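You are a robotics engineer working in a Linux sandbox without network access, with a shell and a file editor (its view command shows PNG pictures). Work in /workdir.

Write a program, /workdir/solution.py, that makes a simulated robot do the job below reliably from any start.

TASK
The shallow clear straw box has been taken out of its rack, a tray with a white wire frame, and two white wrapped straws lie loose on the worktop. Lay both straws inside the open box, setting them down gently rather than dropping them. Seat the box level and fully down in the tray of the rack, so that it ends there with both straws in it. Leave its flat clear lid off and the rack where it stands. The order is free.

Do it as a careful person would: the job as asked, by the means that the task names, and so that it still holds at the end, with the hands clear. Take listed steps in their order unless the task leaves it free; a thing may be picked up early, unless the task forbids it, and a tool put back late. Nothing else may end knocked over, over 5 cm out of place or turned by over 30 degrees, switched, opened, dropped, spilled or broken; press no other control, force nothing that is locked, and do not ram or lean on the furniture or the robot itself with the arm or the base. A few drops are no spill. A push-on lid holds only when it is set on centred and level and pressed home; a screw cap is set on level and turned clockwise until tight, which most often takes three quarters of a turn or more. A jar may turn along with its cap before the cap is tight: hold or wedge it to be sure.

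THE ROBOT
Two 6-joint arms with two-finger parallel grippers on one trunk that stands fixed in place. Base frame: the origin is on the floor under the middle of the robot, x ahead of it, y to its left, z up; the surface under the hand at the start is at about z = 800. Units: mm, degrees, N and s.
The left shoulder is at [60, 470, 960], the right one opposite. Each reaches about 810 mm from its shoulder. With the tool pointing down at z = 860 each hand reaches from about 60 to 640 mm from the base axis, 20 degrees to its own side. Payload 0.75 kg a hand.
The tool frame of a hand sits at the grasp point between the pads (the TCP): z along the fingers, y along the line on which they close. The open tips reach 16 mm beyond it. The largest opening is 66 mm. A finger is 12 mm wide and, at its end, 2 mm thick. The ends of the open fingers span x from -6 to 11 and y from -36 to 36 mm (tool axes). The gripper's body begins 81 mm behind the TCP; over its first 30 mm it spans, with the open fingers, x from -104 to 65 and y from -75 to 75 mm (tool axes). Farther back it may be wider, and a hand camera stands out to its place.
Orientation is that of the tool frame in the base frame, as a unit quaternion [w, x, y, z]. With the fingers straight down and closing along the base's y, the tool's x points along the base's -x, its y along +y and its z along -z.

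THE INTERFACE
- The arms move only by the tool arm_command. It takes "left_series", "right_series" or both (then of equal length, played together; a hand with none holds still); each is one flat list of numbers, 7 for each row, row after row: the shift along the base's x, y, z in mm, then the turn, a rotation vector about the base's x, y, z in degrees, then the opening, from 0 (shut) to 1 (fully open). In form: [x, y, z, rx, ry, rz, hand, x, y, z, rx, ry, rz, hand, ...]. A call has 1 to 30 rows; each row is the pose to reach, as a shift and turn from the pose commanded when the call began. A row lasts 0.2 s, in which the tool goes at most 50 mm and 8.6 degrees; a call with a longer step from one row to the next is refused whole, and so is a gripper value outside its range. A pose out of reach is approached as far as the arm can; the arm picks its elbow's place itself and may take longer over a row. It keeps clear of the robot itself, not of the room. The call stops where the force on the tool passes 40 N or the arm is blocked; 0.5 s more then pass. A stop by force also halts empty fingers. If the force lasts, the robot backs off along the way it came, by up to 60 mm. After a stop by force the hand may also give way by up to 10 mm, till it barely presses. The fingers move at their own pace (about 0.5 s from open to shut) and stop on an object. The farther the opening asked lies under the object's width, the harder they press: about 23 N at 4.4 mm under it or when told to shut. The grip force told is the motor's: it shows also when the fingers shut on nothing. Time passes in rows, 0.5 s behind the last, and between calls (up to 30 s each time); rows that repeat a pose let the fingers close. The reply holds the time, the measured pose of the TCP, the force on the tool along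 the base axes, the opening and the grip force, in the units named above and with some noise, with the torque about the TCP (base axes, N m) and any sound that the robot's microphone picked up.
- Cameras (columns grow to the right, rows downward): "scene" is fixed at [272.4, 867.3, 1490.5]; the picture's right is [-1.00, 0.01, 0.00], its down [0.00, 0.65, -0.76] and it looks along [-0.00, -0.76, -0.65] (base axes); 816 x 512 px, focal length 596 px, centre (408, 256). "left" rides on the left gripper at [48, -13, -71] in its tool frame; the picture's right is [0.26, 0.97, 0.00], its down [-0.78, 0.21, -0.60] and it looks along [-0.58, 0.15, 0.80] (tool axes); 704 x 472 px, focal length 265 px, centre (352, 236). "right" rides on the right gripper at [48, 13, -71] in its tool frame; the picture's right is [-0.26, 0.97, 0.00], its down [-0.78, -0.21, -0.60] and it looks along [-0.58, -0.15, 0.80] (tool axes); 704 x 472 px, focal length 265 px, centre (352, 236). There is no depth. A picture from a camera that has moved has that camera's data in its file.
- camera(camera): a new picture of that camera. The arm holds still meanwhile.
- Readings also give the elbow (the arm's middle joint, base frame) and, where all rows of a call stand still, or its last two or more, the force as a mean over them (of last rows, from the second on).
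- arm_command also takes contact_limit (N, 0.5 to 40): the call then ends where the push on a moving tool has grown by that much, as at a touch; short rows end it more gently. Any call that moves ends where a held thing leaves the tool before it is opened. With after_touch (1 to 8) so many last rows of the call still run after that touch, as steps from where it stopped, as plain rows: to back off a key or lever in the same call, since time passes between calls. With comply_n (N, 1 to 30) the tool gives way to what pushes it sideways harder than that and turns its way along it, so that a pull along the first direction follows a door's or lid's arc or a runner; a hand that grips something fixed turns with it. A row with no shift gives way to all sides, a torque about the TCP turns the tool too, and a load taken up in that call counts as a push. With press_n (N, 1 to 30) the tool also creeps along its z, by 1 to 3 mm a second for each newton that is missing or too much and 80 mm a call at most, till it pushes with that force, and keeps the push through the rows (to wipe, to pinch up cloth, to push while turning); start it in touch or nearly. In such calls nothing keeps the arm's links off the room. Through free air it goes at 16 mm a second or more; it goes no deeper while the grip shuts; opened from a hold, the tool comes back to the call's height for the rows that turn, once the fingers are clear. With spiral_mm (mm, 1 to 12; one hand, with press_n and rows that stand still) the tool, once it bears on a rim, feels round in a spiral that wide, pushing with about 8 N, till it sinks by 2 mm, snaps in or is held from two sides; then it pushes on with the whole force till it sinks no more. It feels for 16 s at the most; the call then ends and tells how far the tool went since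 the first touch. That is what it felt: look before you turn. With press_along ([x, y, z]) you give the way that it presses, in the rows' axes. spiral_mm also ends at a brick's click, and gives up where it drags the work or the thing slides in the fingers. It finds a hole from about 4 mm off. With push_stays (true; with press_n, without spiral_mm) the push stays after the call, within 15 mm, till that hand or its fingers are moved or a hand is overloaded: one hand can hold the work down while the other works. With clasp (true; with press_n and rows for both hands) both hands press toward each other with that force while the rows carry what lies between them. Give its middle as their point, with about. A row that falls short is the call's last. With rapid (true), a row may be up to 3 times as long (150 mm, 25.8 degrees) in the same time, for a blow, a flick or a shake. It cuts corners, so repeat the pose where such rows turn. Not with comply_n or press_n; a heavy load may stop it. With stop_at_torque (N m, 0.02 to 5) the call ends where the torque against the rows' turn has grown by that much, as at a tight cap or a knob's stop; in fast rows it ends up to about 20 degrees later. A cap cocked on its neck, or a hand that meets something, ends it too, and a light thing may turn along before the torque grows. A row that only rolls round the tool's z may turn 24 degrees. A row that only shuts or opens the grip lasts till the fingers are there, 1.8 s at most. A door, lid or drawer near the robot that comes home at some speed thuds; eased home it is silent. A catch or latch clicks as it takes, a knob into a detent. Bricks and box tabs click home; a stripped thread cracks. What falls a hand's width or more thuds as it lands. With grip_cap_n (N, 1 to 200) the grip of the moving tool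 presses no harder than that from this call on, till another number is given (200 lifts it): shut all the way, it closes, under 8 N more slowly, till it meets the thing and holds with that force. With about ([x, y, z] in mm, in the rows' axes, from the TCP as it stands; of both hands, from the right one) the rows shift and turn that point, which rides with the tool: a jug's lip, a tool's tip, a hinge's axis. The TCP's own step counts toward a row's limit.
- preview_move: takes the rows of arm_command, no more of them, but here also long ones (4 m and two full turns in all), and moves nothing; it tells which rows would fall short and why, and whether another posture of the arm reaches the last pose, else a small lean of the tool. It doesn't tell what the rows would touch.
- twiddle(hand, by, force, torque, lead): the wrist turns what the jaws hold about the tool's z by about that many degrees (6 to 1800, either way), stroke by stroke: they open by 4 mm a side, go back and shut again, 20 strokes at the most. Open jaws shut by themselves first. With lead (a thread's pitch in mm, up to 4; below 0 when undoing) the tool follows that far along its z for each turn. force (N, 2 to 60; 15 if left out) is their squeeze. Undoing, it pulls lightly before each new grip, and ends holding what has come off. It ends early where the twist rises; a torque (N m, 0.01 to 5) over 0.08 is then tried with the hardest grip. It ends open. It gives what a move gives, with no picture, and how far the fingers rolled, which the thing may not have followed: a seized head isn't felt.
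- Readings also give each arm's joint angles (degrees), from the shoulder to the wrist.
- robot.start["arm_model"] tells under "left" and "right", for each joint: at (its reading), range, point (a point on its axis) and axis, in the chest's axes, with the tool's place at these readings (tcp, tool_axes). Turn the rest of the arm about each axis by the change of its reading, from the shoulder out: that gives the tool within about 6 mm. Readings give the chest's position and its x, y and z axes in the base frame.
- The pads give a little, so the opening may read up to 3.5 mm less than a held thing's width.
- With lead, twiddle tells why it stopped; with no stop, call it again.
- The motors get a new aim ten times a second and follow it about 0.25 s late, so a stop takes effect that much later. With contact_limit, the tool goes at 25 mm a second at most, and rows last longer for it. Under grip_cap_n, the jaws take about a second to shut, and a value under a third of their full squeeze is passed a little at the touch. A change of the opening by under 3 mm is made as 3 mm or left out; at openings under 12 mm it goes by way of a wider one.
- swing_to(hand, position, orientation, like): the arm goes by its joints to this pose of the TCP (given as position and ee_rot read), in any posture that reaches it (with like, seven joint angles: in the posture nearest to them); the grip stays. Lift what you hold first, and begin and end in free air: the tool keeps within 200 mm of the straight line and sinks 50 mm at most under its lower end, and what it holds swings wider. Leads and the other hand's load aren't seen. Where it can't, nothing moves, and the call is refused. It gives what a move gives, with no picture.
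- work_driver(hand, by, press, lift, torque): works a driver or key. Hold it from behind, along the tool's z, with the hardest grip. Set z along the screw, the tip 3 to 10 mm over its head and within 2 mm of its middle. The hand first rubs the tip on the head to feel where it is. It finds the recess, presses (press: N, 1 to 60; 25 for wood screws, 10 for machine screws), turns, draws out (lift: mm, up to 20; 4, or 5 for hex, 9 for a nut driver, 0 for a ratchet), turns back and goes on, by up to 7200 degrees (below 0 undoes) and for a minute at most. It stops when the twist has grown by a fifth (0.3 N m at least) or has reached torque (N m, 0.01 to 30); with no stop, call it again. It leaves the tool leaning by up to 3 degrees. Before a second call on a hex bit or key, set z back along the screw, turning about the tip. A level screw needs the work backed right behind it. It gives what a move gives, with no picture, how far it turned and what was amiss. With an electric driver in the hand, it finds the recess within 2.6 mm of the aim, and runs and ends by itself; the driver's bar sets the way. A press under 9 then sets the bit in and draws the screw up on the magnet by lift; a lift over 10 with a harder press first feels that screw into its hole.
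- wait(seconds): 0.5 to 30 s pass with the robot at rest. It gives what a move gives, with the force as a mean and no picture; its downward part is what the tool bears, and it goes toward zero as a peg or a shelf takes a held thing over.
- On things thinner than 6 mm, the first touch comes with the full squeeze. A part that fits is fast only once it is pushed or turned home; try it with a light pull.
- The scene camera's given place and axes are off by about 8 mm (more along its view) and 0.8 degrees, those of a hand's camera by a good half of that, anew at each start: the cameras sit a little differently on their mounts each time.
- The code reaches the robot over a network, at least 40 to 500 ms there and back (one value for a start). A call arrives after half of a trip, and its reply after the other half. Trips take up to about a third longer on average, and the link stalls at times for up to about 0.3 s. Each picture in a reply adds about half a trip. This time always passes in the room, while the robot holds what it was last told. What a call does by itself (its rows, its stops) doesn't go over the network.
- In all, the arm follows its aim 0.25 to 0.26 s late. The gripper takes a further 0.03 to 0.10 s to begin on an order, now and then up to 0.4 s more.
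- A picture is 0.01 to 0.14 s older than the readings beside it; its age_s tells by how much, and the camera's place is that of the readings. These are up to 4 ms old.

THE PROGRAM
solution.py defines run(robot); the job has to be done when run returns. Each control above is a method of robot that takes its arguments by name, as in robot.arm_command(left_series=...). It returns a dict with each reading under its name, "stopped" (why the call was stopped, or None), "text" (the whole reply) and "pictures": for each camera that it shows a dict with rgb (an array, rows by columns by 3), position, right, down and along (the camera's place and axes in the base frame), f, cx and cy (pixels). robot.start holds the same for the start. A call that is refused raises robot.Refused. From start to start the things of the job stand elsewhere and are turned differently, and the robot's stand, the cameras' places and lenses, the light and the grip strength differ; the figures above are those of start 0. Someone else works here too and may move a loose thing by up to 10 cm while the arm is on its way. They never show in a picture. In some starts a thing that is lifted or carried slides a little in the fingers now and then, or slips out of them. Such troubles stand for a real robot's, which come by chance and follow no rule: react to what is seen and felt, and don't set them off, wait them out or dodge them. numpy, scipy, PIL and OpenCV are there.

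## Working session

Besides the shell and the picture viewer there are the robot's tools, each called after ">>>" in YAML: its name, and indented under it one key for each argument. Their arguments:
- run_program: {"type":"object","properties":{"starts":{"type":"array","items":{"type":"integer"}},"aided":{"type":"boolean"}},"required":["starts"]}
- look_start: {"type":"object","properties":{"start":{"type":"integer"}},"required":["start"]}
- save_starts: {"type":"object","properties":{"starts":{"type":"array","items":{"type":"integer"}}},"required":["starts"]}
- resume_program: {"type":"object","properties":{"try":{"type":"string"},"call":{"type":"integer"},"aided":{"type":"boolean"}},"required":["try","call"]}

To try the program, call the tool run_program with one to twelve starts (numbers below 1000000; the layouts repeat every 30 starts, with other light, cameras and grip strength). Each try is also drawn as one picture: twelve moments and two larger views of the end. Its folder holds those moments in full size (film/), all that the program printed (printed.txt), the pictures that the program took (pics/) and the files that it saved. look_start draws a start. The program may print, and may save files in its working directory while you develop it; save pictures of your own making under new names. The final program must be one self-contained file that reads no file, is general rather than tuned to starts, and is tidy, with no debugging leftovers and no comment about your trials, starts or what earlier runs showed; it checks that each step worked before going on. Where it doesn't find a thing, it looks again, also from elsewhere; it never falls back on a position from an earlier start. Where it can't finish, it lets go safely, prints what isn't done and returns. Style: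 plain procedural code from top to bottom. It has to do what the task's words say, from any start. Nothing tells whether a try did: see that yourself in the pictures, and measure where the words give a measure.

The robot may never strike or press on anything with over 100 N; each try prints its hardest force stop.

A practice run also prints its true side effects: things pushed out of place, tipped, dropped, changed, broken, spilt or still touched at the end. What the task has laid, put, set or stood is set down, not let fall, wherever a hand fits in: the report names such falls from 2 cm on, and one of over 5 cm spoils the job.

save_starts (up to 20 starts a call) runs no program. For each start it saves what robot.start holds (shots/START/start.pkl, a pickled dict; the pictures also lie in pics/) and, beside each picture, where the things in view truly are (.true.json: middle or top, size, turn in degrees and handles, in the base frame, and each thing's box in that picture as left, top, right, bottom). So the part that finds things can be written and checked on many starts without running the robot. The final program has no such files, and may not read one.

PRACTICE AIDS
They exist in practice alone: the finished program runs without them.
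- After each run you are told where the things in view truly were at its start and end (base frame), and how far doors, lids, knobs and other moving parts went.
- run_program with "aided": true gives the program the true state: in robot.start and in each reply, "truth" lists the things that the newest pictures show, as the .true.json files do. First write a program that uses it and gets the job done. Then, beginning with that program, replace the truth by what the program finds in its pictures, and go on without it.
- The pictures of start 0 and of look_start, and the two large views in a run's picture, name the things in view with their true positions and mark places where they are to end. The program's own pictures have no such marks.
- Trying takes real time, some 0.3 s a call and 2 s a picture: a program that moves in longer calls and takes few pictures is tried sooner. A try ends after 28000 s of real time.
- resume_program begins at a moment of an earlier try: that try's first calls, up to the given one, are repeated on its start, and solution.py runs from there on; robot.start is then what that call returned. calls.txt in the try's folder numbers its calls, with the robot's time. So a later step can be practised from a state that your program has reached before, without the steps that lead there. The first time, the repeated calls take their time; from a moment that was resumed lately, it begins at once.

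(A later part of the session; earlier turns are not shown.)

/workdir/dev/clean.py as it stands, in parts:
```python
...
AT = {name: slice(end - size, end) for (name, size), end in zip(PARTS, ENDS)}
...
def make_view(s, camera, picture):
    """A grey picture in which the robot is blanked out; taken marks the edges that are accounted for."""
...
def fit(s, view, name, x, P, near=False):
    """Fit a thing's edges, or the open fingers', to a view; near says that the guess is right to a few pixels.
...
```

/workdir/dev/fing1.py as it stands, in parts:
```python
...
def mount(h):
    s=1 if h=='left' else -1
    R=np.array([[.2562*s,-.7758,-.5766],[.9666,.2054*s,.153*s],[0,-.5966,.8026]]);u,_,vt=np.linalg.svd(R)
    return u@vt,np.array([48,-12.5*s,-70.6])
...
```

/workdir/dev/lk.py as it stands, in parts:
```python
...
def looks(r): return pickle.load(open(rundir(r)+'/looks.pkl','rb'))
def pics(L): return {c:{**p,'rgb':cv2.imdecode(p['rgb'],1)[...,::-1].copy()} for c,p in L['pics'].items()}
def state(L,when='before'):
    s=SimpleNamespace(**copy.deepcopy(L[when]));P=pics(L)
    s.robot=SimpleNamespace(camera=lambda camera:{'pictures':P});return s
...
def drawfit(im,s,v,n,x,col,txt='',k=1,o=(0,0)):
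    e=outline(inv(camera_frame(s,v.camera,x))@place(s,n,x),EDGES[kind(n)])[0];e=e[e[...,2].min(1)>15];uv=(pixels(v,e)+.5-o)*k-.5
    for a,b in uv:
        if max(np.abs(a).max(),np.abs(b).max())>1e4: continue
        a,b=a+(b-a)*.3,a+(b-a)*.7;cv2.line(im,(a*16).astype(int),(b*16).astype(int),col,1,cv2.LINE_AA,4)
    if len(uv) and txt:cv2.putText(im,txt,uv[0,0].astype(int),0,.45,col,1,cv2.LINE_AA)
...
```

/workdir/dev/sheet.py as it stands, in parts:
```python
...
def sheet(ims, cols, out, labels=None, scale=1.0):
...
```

```bash
cd /workdir && for r in 3 2 7; do echo "== $r"; grep -E "jaws|pinch|touch|CHOOSE|REALIGN|!" runs/024_start$r/trace.txt | head -32 | cut -c1-170; done
```

```text
== 3
CHOOSE first straw ('1.4', 'left', array([  0. ,  -3. ,  15.7, -90. ,  -0. ,   0. ]), array([402. ,  62.7, 803.7,  69.9,  -0.3,   0.2])) 1.2s
#17 move l [423.9 165.9 815.8 -18.6   0.3   0. ] err [-0.   0.9  1.   0.   0.2 -0. ] touch F [-5.6, 5.6, -1.0] op 30.1 0.1 t 48.3
   jaws [11.11, 11.11] 11.2 0.5 1.4s
   jaws [10.51, 10.9] 10.8 0.0 1.9s
   jaws [10.11, 10.56] 10.1 2.7 1.1s
#23 pinch 10.56 -> 10.1 2.7 [422.9 166.3 817.1 -18.6   0.5   0.1]
#32 move l [402.5  60.2 819.1 -19.9   0.4   0.1] err [-0.5 -0.7  3.2 -0.1 -0.2 -0.3] touch F [-1.2, 1.0, -1.1] op 10.1 2.0 t 73.6
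#33 move l [402.5  60.2 816.  -19.9   0.4   0.1] err [ 0.4 -1.2  4.3 -0.2 -0.5 -0.1] touch F [-3.6, 4.6, -0.6] op 10.1 2.9 t 75.5
CHOOSE second straw ('2.6', 'left', array([ -0. ,   1.2,  17.2, -90. , -15. ,   0. ]), array([400.9,  32.9, 803.7,  70. ,  -0.1,   0.3])) 1.2s
#54 move l [331.9 277.9 817.1  30.  -14.4   0.3] err [-0.2  0.   0.2 -0.3 -0.1  0.1] touch F [2.7, -3.8, 6.8] op 29.0 0.1 t 117.7
   jaws [10.51, 10.9] 10.8 0.1 1.6s
   jaws [10.81, 10.81] 10.5 0.1 1.0s
   jaws [9.81, 10.26] 10.5 0.8 1.2s
   jaws [9.81, 10.26] 9.1 0.2 1.0s
#62 pinch 10.26 -> 9.1 0.2 [332.4 277.8 817.2  30.1 -14.3   0.1]
CHOOSE second straw ('2.6', 'left', array([ -0. ,   1.2,  17.2, -90. , -15. ,   0. ]), array([400.6,  32.8, 803.7,  70. ,  -0.1,   0.3])) 1.2s
#79 move l [331.7 278.  817.1  30.2 -14.3   0.3] err [ 0.2 -0.5  0.7 -0.1 -0.  -0.2] touch F [-1.4, 2.4, 3.5] op 29.7 0.1 t 164.9
   jaws [11.11, 11.11] 10.8 0.0 1.1s
   jaws [10.11, 10.56] 9.8 0.1 1.2s
   jaws [9.11, 9.56] 9.4 0.1 1.0s
   jaws [8.71, 9.16] 8.8 0.0 1.2s
#87 pinch 9.16 -> 8.8 0.0 [332.3 277.6 817.8  30.4 -14.4   0. ]
CHOOSE second straw ('2.6', 'left', array([ -0. ,   1.2,  17.2, -90. , -15. ,   0. ]), array([400.6,  32.7, 803.8,  70. ,  -0.1,   0.3])) 1.1s
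#104 move l [332.3 276.9 817.   30.3 -14.2   0.3] err [-0.4 -1.1  0.2  0.3 -0.1 -0.2] touch F [-5.1, 6.6, 0.7] op 30.1 0.8 t 210.1
   jaws [11.11, 11.11] 10.8 0.0 1.2s
   jaws [10.11, 10.56] 10.1 0.1 1.1s
   jaws [9.41, 9.86] 10.1 0.0 1.0s
   jaws [10.11, 10.11] 9.4 0.1 1.1s
#112 pinch 10.11 -> 9.4 0.1 [332.  275.6 817.2  30.2 -14.1   0.2]
CHOOSE second straw ('2.6', 'left', array([ -0. ,   1.2,  17.2, -90. , -15. ,   0. ]), array([400.4,  32.7, 803.8,  70. ,  -0.1,   0.3])) 1.2s
#130 move l [332.3 276.9 817.   30.4 -14.2   0.2] err [ 0.7 -0.2  0.2  0.1  0.1 -0.2] touch F [-1.9, 0.6, 2.4] op 30.1 1.1 t 257.5
   jaws [11.11, 11.11] 10.8 0.0 1.1s
== 2
CHOOSE first straw ('2.1', 'left', array([ 0. ,  3. , 15.7, 90. , -0. ,  0. ]), array([401.2,  52.9, 803.7, 109.5,   0. ,   0.2])) 1.3s
#17 move l [ 344.   311.5  815.7 -117.8    0.1   -0.1] err [ 1.3 -0.9  6.3  0.1 -0.1  0.4] touch F [-0.7, -1.0, 12.5] op 29.2 0.1 t 54.2
#18 move l [ 344.   311.5  811.7 -117.8    0.1   -0.1] err [ 1.9 -1.6 10.3  0.1  0.1  1.1] touch F [-5.0, 2.8, 19.6] op 30.7 2.0 t 56.8
   jaws [10.21, 10.66] 10.7 0.0 2.0s
   jaws [9.91, 10.36] 9.1 0.0 1.4s
   jaws [8.41, 8.86] 8.2 0.0 1.5s
   jaws [7.51, 7.96] 8.5 0.0 1.2s
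#27 pinch 7.96 -> 8.5 0.0 [ 346.1  309.4  822.6 -117.5   -0.     0.8]
CHOOSE first straw ('2.1', 'left', array([ 0. ,  3. , 15.7, 90. , -0. ,  0. ]), array([402.1,  52.7, 803.6, 109.5,   0.1,  -0.2])) 1.2s
CHOOSE first straw ('2.5', 'left', array([ 0. ,  3. , 15.7, 90. , -0. ,  0. ]), array([401.6,  52.4, 803.6, 109.6,   0.2,  -0.3])) 1.2s
#54 move l [ 344.2  387.2  816.3 -118.     0.3    0.1] err [ 0.7  0.2  5.9 -0.   0.2  0.3] touch F [-2.4, 0.8, 19.1] op 29.2 0.0 t 140.6
   ! move Setback('the left arm was stopped: stopped in row 6 (left hand): the force on the tool passed its limit at 46 N (the readings are from after the stop); the comm
CHOOSE first straw ('2.5', 'left', array([ 0. ,  3. , 15.7, 90. , -0. ,  0. ]), array([401.7,  52.2, 803.6, 109.6,   0.2,  -0.3])) 1.2s
#72 move l [ 344.4  387.3  816.4 -118.2    0.4    0.2] err [ 2.  -0.9  5.9  0.1  0.1  0.7] touch F [-4.3, 1.5, 17.5] op 30.6 2.5 t 185.0
#73 move l [ 344.4  387.3  812.4 -118.2    0.4    0.2] err [ 2.3 -0.9  9.9 -0.   0.1  1. ] touch F [-3.3, 2.5, 32.0] op 31.2 4.6 t 187.4
   jaws [10.81, 10.9] 10.5 0.1 1.3s
   jaws [9.91, 10.3] 9.0 0.0 1.4s
   jaws [8.31, 8.76] 8.1 0.1 1.5s
   jaws [7.31, 7.76] 8.1 0.0 6.1s
#82 pinch 7.76 -> 8.1 0.0 [ 346.   385.2  823.1 -118.1    0.3    1.2]
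CHOOSE first straw ('2.5', 'left', array([ 0. ,  3. , 15.7, 90. , -0. ,  0. ]), array([401.9,  52.1, 803.5, 109.5,   0.2,  -0.3])) 1.1s
#99 move l [ 351.2  384.   816.1 -119.6    0.     0.1] err [ 0.3 -1.1  6.4  0.1  0.   0.4] touch F [-9.3, 1.2, 18.3] op 28.7 0.1 t 246.4
   ! move Setback('the left arm was stopped: stopped in row 6 (left hand): the force on the tool passed its limit at 46 N (the readings are from after the stop); the comm
CHOOSE first straw ('2.5', 'left', array([ 0. ,  3. , 15.7, 90. , -0. ,  0. ]), array([401.9,  51.9, 803.6, 109.5,   0.2,  -0.3])) 1.2s
#117 move l [ 349.6  384.8  815.6 -119.8    0.     0.3] err [ 0.  -0.3  7.  -0.   0.1  0.3] touch F [-12.1, 4.7, 23.2] op 28.6 0.0 t 289.8
   ! move Setback('the left arm was stopped: stopped in row 7 (left hand): the force on the tool passed its limit at 41 N (the readings are from after the stop); the comm
CHOOSE first straw ('2.5', 'left', array([ 0. ,  3. , 15.7, 90. , -0. ,  0. ]), array([401.7,  52.1, 803.6, 109.5,   0.2,  -0.3])) 1.0s
#135 move l [ 349.2  385.3  815.5 -119.8    0.     0.4] err [ 1.4 -1.1  7.6  0.1  0.1  0.5] touch F [-9.1, 2.4, 25.5] op 31.3 4.9 t 332.6
   ! move Setback('the left arm was stopped: stopped in row 5 (left hand): the force on the tool passed its limit at 48 N (the readings are from after the stop); the comm
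CHOOSE first straw ('2.4', 'left', array([ 0. ,  3. , 15.7, 90. , -0. ,  0. ]), array([401.6,  52.1, 803.6, 109.5,   0.1,  -0.4])) 1.1s
#153 move l [ 349.1  385.4  815.5 -119.8   -0.     0.5] err [ 0.2  0.   8.  -0.   0.2  0.5] touch F [-13.4, 2.6, 30.6] op 31.9 6.3 t 375.4
   ! move Setback('the left arm was stopped: stopped in row 6 (left hand): the force on the tool passed its limit at 44 N (the readings are from after the stop); the comm
== 7
CHOOSE first straw ('2.2', 'left', array([  0. ,  -3. ,  15.7, -90. ,  -0. ,   0. ]), array([404.5,  38.5, 803.5,  69.8,   0.3,  -0.1])) 1.2s
#17 move l [318.2 301.2 815.7 -76.9  -0.1   0. ] err [ 1.4 -0.3  3.   0.3 -0.3  0.1] touch F [1.2, -0.6, 9.1] op 30.4 0.5 t 48.3
#18 move l [318.2 301.2 812.7 -76.9  -0.1   0. ] err [ 2.2 -1.   5.3  0.2 -0.8  0.6] touch F [-4.3, 2.7, 12.9] op 30.0 0.6 t 50.3
   jaws [10.51, 10.9] 10.3 0.2 1.1s
   jaws [9.81, 10.1] 10.3 0.1 1.2s
   jaws [9.81, 10.1] 10.3 0.2 1.2s
   jaws [9.81, 10.1] 10.3 0.1 1.2s
#27 pinch 10.10 -> 10.3 0.1 [321.2 299.9 819.1 -76.5  -1.1   0.9]
CHOOSE first straw ('2.5', 'left', array([  0. ,  -3. ,  15.7, -90. ,  -0. ,   0. ]), array([398.9,  38.4, 804.6,  69.8,  -0.2,   0.2])) 1.1s
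#46 move l [295.1 350.5 815.  -77.1  -0.1   0. ] err [-0.  -0.3  1.8 -0.  -0.1  0.1] touch F [-10.1, 4.3, 6.3] op 30.0 0.7 t 99.5
#47 move l [295.1 350.5 813.2 -77.1  -0.1   0. ] err [ 0.3 -0.2  3.4 -0.2 -0.4 -0.1] touch F [-5.2, 2.1, 14.2] op 30.4 1.4 t 101.2
   jaws [10.51, 10.9] 11.0 3.2 1.2s
#50 pinch 10.90 -> 11.0 3.2 [295.5 350.3 816.8 -77.2  -0.4  -0.1]
   REALIGN left [-0.3  0.1  0.   0.4  0.7  1.9  0.5 -0.3  0.5 -0.  -0.   0.1 -0.   0.   0. ]
   ! move Setback('the left arm was stopped: stopped in row 9 (left hand): the held thing left the tool; the commanded pose is now the measured one')
CHOOSE second straw ('2.7', 'left', array([ -0. ,   1.2,  17.2, -90. , -15. ,   0. ]), array([403.2,   4.9, 803.3,  67.7,   0.4,   0.5])) 1.2s
#82 move l [433.1 141.8 817.8  -0.7 -15.3   0. ] err [ 0.7  0.1  1.5  0.3 -0.   0.1] touch F [-0.7, 1.2, 0.2] op 29.6 0.1 t 178.1
   jaws [10.21, 10.66] 11.0 3.5 1.1s
#84 pinch 10.66 -> 11.0 3.5 [434.3 142.2 819.5  -0.5 -15.5   0.2]
#90 move l [403.6   5.2 821.2 -22.  -14.7  -0.4] err [ 0.5 -0.5  2.5  0.1 -0.2 -0.2] touch F [3.2, -5.7, 3.2] op 11.0 3.5 t 193.6
#91 move l [403.6   5.2 818.7 -22.  -14.7  -0.4] err [ 1.4 -1.6  5.1 -0.1 -0.7 -0.3] touch F [3.8, -6.2, 4.7] op 11.0 3.7 t 195.6
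CHOOSE first straw ('2.2', 'left', array([ 0. ,  3. , 15.7, 90. , -0. ,  0. ]), array([404. ,  40.1, 804. ,  66.6,  -0.2,  -0.1])) 0.1s
#112 move l [ 391.5   47.   832.3 -198.5  -11.4   -0.4] err [-0.8  1.1 -0.9  0.1 -0.1 -0. ] touch F [-9.9, 13.0, -2.1] op 30.0 0.2 t 240.8
   jaws [10.21, 10.66] 11.0 2.5 1.2s
#114 pinch 10.66 -> 11.0 2.5 [ 390.8   47.9  831.1 -198.3  -11.4   -0.3]
#122 move l [ 400.9   40.5  817.4 -203.     0.2    0.1] err [ 0.8 -1.   4.4  0.1  0.4  0.1] touch F [-5.6, 7.5, 1.1] op 11.0 3.0 t 257.7
#123 move l [ 400.9   40.5  813.4 -203.     0.2    0.1] err [ 1.1 -1.5  8.3  0.1  1.   0.4] touch F [-13.0, 18.8, 2.4] op 11.0 2.9 t 259.9
CHOOSE box ('4.3', 'left', array([29.5, 87.7, 34. ,  0. , 15. ,  0. ]), array([ 362. , -126.2,  803.4,   90.4,   -0.2,    0.1])) 0.8s
CHOOSE box ('4.2', 'left', array([ 58.7, -24.6,  35.7, -90. , -30. ,  -0. ]), array([ 362. , -126.2,  803.5,   90.4,   -0.2,    0.2])) 0.8s
   REALIGN left [ 0.7  0.5 -0.3 -2.7  0.5  0.7  6.2 -1.5 -0.7 -0.1  0.  -0.2 -0.   0.  -0. ]
#175 move l [386.5 -68.8 841.4  -0.4 -29.4  -2. ] err [ 0.7 -0.5  2.6  0.3  0.  -0.4] touch F [-4.6, 10.3, -1.1] op 2.3 28.9 t 370.4
#176 move l [386.5 -68.8 838.8  -0.4 -29.4  -2. ] err [ 1.2 -0.1  2.7  0.8 -0.3 -0.6] touch F [5.3, -16.2, 2.4] op 2.3 28.7 t 372.4
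```

```bash
cd /workdir && export OMP_NUM_THREADS=1 OPENBLAS_NUM_THREADS=1 && sed -n 5,29p runs/024_start2/trace.txt | cut -c1-170;  sed -n 5,29p runs/024_start7/trace.txt | cut -c1-170; python dev/lk.py 24s2:1l,2l 24s7:1l,2l 24s3:2l,7l
```

```text
#7 LOOK 0 ['scene', 'left', 'right'] hunt ['rack', 'box', 'first straw', 'second straw'] 17.6s
     rack   slr [ 340.8 -213.   800.2 -172.7    0.1    0.1]  369 368 145 65 79 67 101 61 68 ERR [-0.2 -1.   0.2 -0.7  0. ]
     box    slr [401.1  38.9 799.7  89.5   0.1   0.2]  215 215 78 216 215 0 30 26 -34 ERR [ 1.2 -1.1 -0.3 -0.5  0. ]
     first  sl- [344.4 312.2 800.  152.4  -0.1  -0. ]  86 86 65 86 86 86 3 ERR [ 2.4 -3.8 -0.  -0.6  0. ]
     second sl- [292.1 148.2 800.  100.5  -0.   -0.1]  74 74 74 74 74 57 6 ERR [ 2.1 -1.8 -0.  -0.5  0. ]
CHOOSE first straw ('2.1', 'left', array([ 0. ,  3. , 15.7, 90. , -0. ,  0. ]), array([401.2,  52.9, 803.7, 109.5,   0. ,   0.2])) 1.3s
#8 move l [351.5 320.8 946.5 -89.5   5.8   0. ] err [-3.2 -2.7 -1.9 -1.   0.3 -0.3]  F [-1.1, 0.7, -2.5] op 66.0 0.0 t 38.6
#10 LOOK 1 ['left', 'scene'] hunt ['first straw'] 1.1s
     rack   sl- [ 341.1 -213.8  800.4 -172.6    0.1   -0.1]  t222/1.0 ERR [ 0.1 -1.8  0.4 -0.6  0. ]
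     box    sl- [401.4  38.8 799.5  89.7   0.   -0. ]  t245/1.0 ERR [ 1.3 -1.2 -0.5 -0.3  0. ]
     first  sl- [344.8 314.2 799.9 152.4  -0.1  -0.1]  t96/1.0 85 85 55 85 85 85 ERR [ 2.8 -1.8 -0.1 -0.6  0. ]
     second sl- [292.3 149.  799.8 100.4  -0.1  -0.2]  t75/0.9 ERR [ 2.3 -1.  -0.2 -0.6  0. ]
#11 move l [ 343.4  311.5  860.6 -117.6    0.1   -0.1] err [-2.7  0.2  1.9 -0.3  0.1 -0.5]  F [-5.2, 1.0, -0.2] op 66.0 0.0 t 43.7
#13 LOOK 2 ['left', 'scene'] hunt ['first straw'] 1.2s
     rack   sl- [ 341.2 -213.6  800.3 -172.7    0.1   -0.1]  t193/1.0 ERR [ 0.2 -1.6  0.3 -0.7  0. ]
     box    sl- [402.   38.5 799.6  89.6   0.1  -0.2]  t135/0.8 ERR [ 1.9 -1.5 -0.4 -0.4  0. ]
     first  sl- [345.4 314.2 800.  152.2  -0.1  -0.1]  t53/0.6 49 41 41 29 43 7 ERR [ 3.4 -1.8 -0.  -0.8  0. ]
     second sl- [292.5 149.1 799.7 100.5  -0.1  -0.1]  t74/0.9 ERR [ 2.5 -0.9 -0.3 -0.5  0. ]
#14 fingers l 30 -> 30.0 0.1 [ 341.7  312.2  862.1 -117.9    0.2   -0. ]
#15 move l [ 344.   311.5  842.7 -117.8    0.1   -0.1] err [-0.3  0.4 -0.3  0.   0.   0.2]  F [-4.5, 3.6, -2.1] op 30.0 0.1 t 49.7
#16 move l [ 344.   311.5  823.8 -117.8    0.1   -0.1] err [ 0.7 -0.2 -1.   0.1  0.  -0. ]  F [1.8, 0.4, -0.7] op 30.0 0.1 t 52.0
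#17 move l [ 344.   311.5  815.7 -117.8    0.1   -0.1] err [ 1.3 -0.9  6.3  0.1 -0.1  0.4] touch F [-0.7, -1.0, 12.5] op 29.2 0.1 t 54.2
#18 move l [ 344.   311.5  811.7 -117.8    0.1   -0.1] err [ 1.9 -1.6 10.3  0.1  0.1  1.1] touch F [-5.0, 2.8, 19.6] op 30.7 2.0 t 56.8
#20 fingers l 18.1 -> 17.9 0.1 [ 345.6  310.1  821.8 -117.5    0.1    0.8]
   jaws [10.21, 10.66] 10.7 0.0 2.0s
#7 LOOK 0 ['scene', 'left', 'right'] hunt ['rack', 'box', 'first straw', 'second straw'] 17.2s
     rack   slr [ 369.4 -129.5  800.1   90.5    0.1    0. ]  309 312 194 63 83 70 48 44 16 ERR [  8.4 -15.5   0.1  -0.5   0. ]
     box    s-r [404.5  24.5 799.6  89.8   0.3   0. ]  39 74 34 13 -14 ERR [  4.5 -15.4  -0.4  -0.2   0. ]
     first  sl- [322.6 305.5 800.3  13.3  -0.   -0.3]  69 69 69 76 76 76 15 ERR [5.6 6.5 0.3 0.3 0. ]
     second -l- [464.1 146.7 800.1  88.1  -0.   -0.4]  1 2 8 32 29 32 17 ERR [30.1  0.7  0.1 -1.9  0. ]
CHOOSE first straw ('2.2', 'left', array([  0. ,  -3. ,  15.7, -90. ,  -0. ,   0. ]), array([404.5,  38.5, 803.5,  69.8,   0.3,  -0.1])) 1.2s
#8 move l [329.7 313.9 946.8 -89.5   5.8   0. ] err [-5.6 -4.1  0.3 -0.8 -0.1  0.1]  F [-4.0, 2.5, -1.6] op 66.1 0.1 t 35.6
#10 LOOK 1 ['left', 'scene'] hunt ['first straw'] 1.7s
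     rack   sl- [ 364.1 -131.7  800.2   90.7    0.1    0.1]  t243/1.0 ERR [  3.1 -17.6   0.2  -0.3   0. ]
     box    s-- [399.   22.3 799.6  89.9   0.5   0.1]  t61/1.0 ERR [ -0.9 -17.5  -0.4  -0.1   0. ]
     first  sl- [316.7 303.9 800.3  13.2  -0.   -0.1]  t86/1.0 74 52 67 68 68 68 ERR [-0.3  5.   0.3  0.2  0. ]
     second -l- [433.1 147.5 800.   88.8  -0.    0. ]  t12/1.0 22 17 8 3 3 6 ERR [-0.9  1.5  0.  -1.2  0. ]
#11 move l [317.4 301.  861.  -76.8  -0.1   0. ] err [-2.5  0.1  1.8 -0.3 -0.4  0.2]  F [-1.6, 1.5, 0.8] op 66.1 0.1 t 39.9
#13 LOOK 2 ['left', 'scene'] hunt ['first straw'] 1.1s
     rack   sl- [ 364.9 -131.1  799.6   90.7    0.1    0.2]  t227/1.0 ERR [  3.9 -17.1  -0.4  -0.3   0. ]
     box    sl- [401.6  23.5 800.5  90.   -0.2  -0.1]  t111/1.0 ERR [  1.6 -16.6   0.5  -0.    0. ]
     first  sl- [317.5 304.1 800.   13.1  -0.   -0.1]  t54/0.6 41 41 41 50 26 9 ERR [ 0.5  5.1 -0.   0.1  0. ]
     second -l- [433.6 147.7 800.   88.8  -0.1   0. ]  t25/1.0 ERR [-0.4  1.7  0.  -1.2  0. ]
#14 fingers l 30 -> 30.0 0.1 [315.8 300.2 861.9 -77.4  -0.2  -0.1]
#15 move l [318.2 301.2 842.7 -76.9  -0.1   0. ] err [ 0.1  0.7  0.4 -0.3  0.  -0. ]  F [-3.8, 3.3, 2.1] op 30.0 0.1 t 44.4
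#16 move l [318.2 301.2 823.8 -76.9  -0.1   0. ] err [-0.6 -1.3 -0.8 -0.3 -0.1 -0.1]  F [-1.6, -0.4, 2.3] op 30.0 0.0 t 46.4
#17 move l [318.2 301.2 815.7 -76.9  -0.1   0. ] err [ 1.4 -0.3  3.   0.3 -0.3  0.1] touch F [1.2, -0.6, 9.1] op 30.4 0.5 t 48.3
#18 move l [318.2 301.2 812.7 -76.9  -0.1   0. ] err [ 2.2 -1.   5.3  0.2 -0.8  0.6] touch F [-4.3, 2.7, 12.9] op 30.0 0.6 t 50.3
#20 fingers l 18.1 -> 18.2 0.1 [320.7 300.  818.5 -76.5  -1.1   0.5]
   jaws [10.51, 10.9] 10.3 0.2 1.1s
```

View /workdir/dev/v.png

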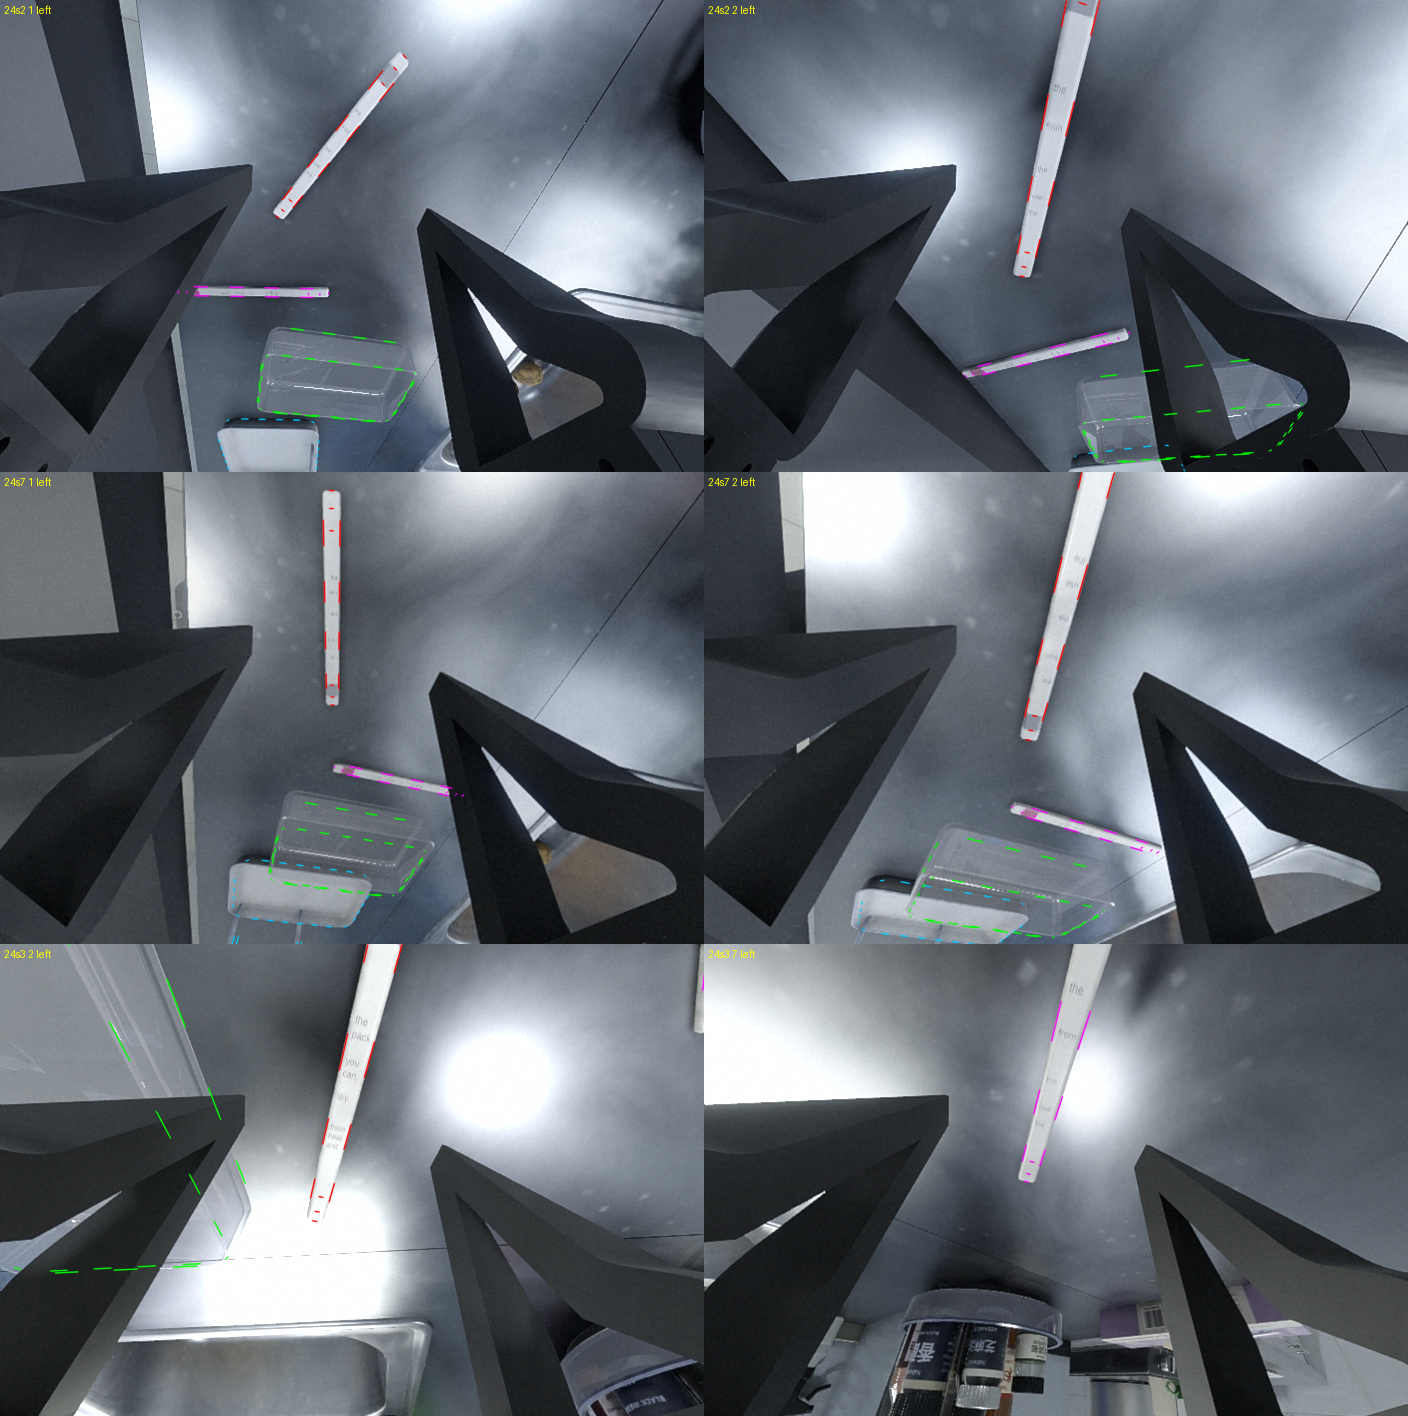

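```bash
cd /workdir && export OMP_NUM_THREADS=1 OPENBLAS_NUM_THREADS=1 && cat > dev/fg.py <<'EOF'
import sys; sys.path.insert(0,'/workdir/dev')
from lk import *
ims=[];lab=[]
for r in sys.argv[1:]:
    LL=looks(r)
    for i,L in enumerate(LL[:4]):
        for c in L['cameras']:
            if c=='scene' or (c=='right' and i): continue
            s=state(L);p=pics(L)[c]
            if s.reply[c+'_opening']<65: continue
            f=fit(s,make_view(s,c,p),c,s.x,s.P)
            a=state(L,'after')
            print(r,i,c,'score %.0f'%f.score,f.x[AT[c+' mount']].round(2),'after',a.x[AT[c+' mount']].round(2),'sd',np.sqrt(np.diag(a.P)[AT[c+' mount']]).round(2),'f %.0f'%p['f'],s.mount[c][:3,3])
            if i==2 and c=='left':
                im=np.ascontiguousarray(p['rgb']);o=(180,100);k=2
                im=cv2.resize(im[100:336,180:532],None,fx=2,fy=2,interpolation=cv2.INTER_CUBIC)
                im=(255*(im/255)**.6).astype(np.uint8)
                drawfit(im,a,make_view(a,c,p),c,a.x,(255,255,0),k=k,o=o);ims.append(im);lab.append(r)
sheet(ims,2,'/workdir/dev/v.png',lab,1)
EOF
python dev/fg.py 24s2 24s7 24s3 24s0 24s22 24s19
```

```text
24s2 0 left score 41 [ 8.8 -1.9  5.2  0.9 -0.4  0.1] after [ 8.8 -1.9  5.1  0.9 -0.4  0.1] sd [0.4 0.3 0.2 0.1 0.2 0.2] f 265 [-48.2 -13.4  70.6]
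24s2 0 right score 78 [ 3.3  0.2  1.5 -0.1  0.3 -0.1] after [ 3.3  0.2  1.5 -0.1  0.3 -0.1] sd [0.3 0.3 0.2 0.1 0.2 0.2] f 265 [-47.7  11.4  70.7]
24s2 1 left score 70 [ 9.4 -1.6  5.4  1.  -0.8  0.3] after [ 9.5 -1.6  5.4  1.  -0.8  0.3] sd [0.3 0.3 0.2 0.1 0.2 0.2] f 265 [-48.2 -13.4  70.6]
24s2 2 left score 53 [ 9.8 -1.5  5.4  1.  -1.1  0.4] after [ 9.8 -1.6  5.4  1.  -1.   0.4] sd [0.2 0.2 0.1 0.1 0.1 0.1] f 265 [-48.2 -13.4  70.6]
24s2 3 left score 62 [ 9.8 -1.5  5.2  1.  -1.   0.4] after [ 9.8 -1.5  5.2  1.  -1.   0.4] sd [0.2 0.2 0.1 0.1 0.1 0.1] f 265 [-48.2 -13.4  70.6]
24s7 0 left score 69 [ 2.5  2.   3.7  0.3  0.1 -0.1] after [ 2.6  2.   3.7  0.2 -0.  -0.1] sd [0.3 0.3 0.2 0.1 0.2 0.2] f 265 [-48.4 -13.5  70.6]
24s7 0 right score 74 [-0.7  0.2  2.2  0.3  0.3 -0. ] after [-0.8  0.2  2.2  0.3  0.4 -0. ] sd [0.3 0.3 0.2 0.1 0.2 0.2] f 265 [-47.9  11.7  70.7]
24s7 1 left score 100 [ 2.6  2.   3.7  0.3  0.  -0. ] after [ 2.6  1.9  3.7  0.3  0.  -0.1] sd [0.2 0.2 0.1 0.1 0.1 0.1] f 265 [-48.4 -13.5  70.6]
24s7 2 left score 100 [ 2.5  2.   3.7  0.3  0.1 -0. ] after [ 2.5  1.9  3.7  0.3  0.1 -0.1] sd [0.2 0.2 0.1 0.  0.1 0.1] f 265 [-48.4 -13.5  70.6]
24s7 3 left score 72 [ 2.5  2.   3.7  0.3  0.  -0.1] after [ 2.6  1.9  3.7  0.3  0.  -0.1] sd [0.2 0.2 0.1 0.  0.1 0.1] f 265 [-48.4 -13.5  70.6]
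24s3 0 left score 66 [2.9 1.  8.  0.1 0.4 0.1] after [3.  1.  8.  0.1 0.4 0. ] sd [0.3 0.3 0.1 0.1 0.2 0.2] f 265 [-48.2 -13.3  70.5]
24s3 0 right score 74 [-2.4 -2.1  8.1  0.3 -0.1 -0. ] after [-2.5 -2.2  8.2  0.3  0.  -0.1] sd [0.3 0.3 0.1 0.1 0.2 0.2] f 265 [-47.7  11.8  70.7]
24s3 1 left score 98 [2.9 1.1 7.9 0.2 0.5 0.1] after [2.8 1.1 7.9 0.2 0.5 0.1] sd [0.2 0.2 0.1 0.1 0.1 0.1] f 265 [-48.2 -13.3  70.5]
24s3 2 left score 107 [2.8 1.1 7.9 0.2 0.6 0.1] after [2.8 1.1 7.9 0.2 0.6 0.1] sd [0.2 0.2 0.1 0.  0.1 0.1] f 265 [-48.2 -13.3  70.5]
24s0 0 left score 45 [ 0.3 -0.1 -1.9  0.1  0.4 -0.1] after [ 0.2 -0.2 -1.9  0.1  0.4 -0.2] sd [0.4 0.4 0.3 0.1 0.2 0.2] f 265 [-48.3 -13.5  70.4]
24s0 0 right score 56 [ -1.2  -2.4 -10.4   0.2  -0.5  -0.1] after [ -1.2  -2.4 -10.4   0.2  -0.5  -0.1] sd [0.4 0.3 0.2 0.1 0.2 0.2] f 265 [-47.5  11.6  70.8]
24s0 1 left score 50 [ 0.5 -0.1 -2.   0.1  0.4 -0.2] after [ 0.4 -0.2 -1.9  0.1  0.4 -0.2] sd [0.3 0.2 0.1 0.1 0.2 0.1] f 265 [-48.3 -13.5  70.4]
24s0 2 left score 77 [ 0.8 -0.1 -2.   0.2  0.2 -0.2] after [ 0.8 -0.1 -2.   0.2  0.2 -0.2] sd [0.2 0.2 0.1 0.1 0.1 0.1] f 265 [-48.3 -13.5  70.4]
24s22 0 left score 37 [-1.5 -4.8 -5.2 -0.8 -0.2  0.3] after [-1.4 -4.8 -5.2 -0.9 -0.2  0.2] sd [0.4 0.4 0.2 0.1 0.2 0.2] f 265 [-48.3 -13.7  70.3]
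24s22 0 right score 77 [ 0.5  3.4  3.3 -0.3 -0.3 -0.4] after [ 0.6  3.4  3.3 -0.3 -0.3 -0.4] sd [0.3 0.3 0.2 0.1 0.2 0.2] f 265 [-47.5  11.8  70.4]
24s22 1 left score 58 [-1.4 -4.6 -5.4 -0.8 -0.2  0.3] after [-1.5 -4.6 -5.4 -0.8 -0.2  0.3] sd [0.3 0.3 0.1 0.1 0.2 0.2] f 265 [-48.3 -13.7  70.3]
24s22 2 left score 65 [-1.6 -4.6 -5.4 -0.8 -0.2  0.4] after [-1.5 -4.6 -5.4 -0.8 -0.2  0.3] sd [0.3 0.2 0.1 0.1 0.1 0.1] f 265 [-48.3 -13.7  70.3]
24s19 0 left score 59 [ 1.1  0.7 -5.3 -0.5 -0.1 -0.1] after [ 1.2  0.7 -5.4 -0.5 -0.2 -0.1] sd [0.4 0.3 0.2 0.1 0.2 0.2] f 265 [-48.3 -13.3  70.3]
24s19 0 right score 68 [ 4.6 -4.6  1.7  0.1 -0.6  0.1] after [ 4.6 -4.7  1.7  0.1 -0.6  0.1] sd [0.3 0.3 0.2 0.1 0.2 0.2] f 265 [-47.6  11.5  70.7]
24s19 1 left score 58 [ 1.1  0.9 -5.5 -0.5 -0.1 -0.1] after [ 1.5  1.  -5.6 -0.5 -0.4  0. ] sd [0.3 0.3 0.1 0.1 0.2 0.2] f 265 [-48.3 -13.3  70.3]
24s19 2 left score 70 [ 1.4  1.1 -5.6 -0.4 -0.3 -0. ] after [ 1.4  0.9 -5.6 -0.4 -0.3 -0.1] sd [0.3 0.2 0.1 0.1 0.1 0.1] f 265 [-48.3 -13.3  70.3]
```

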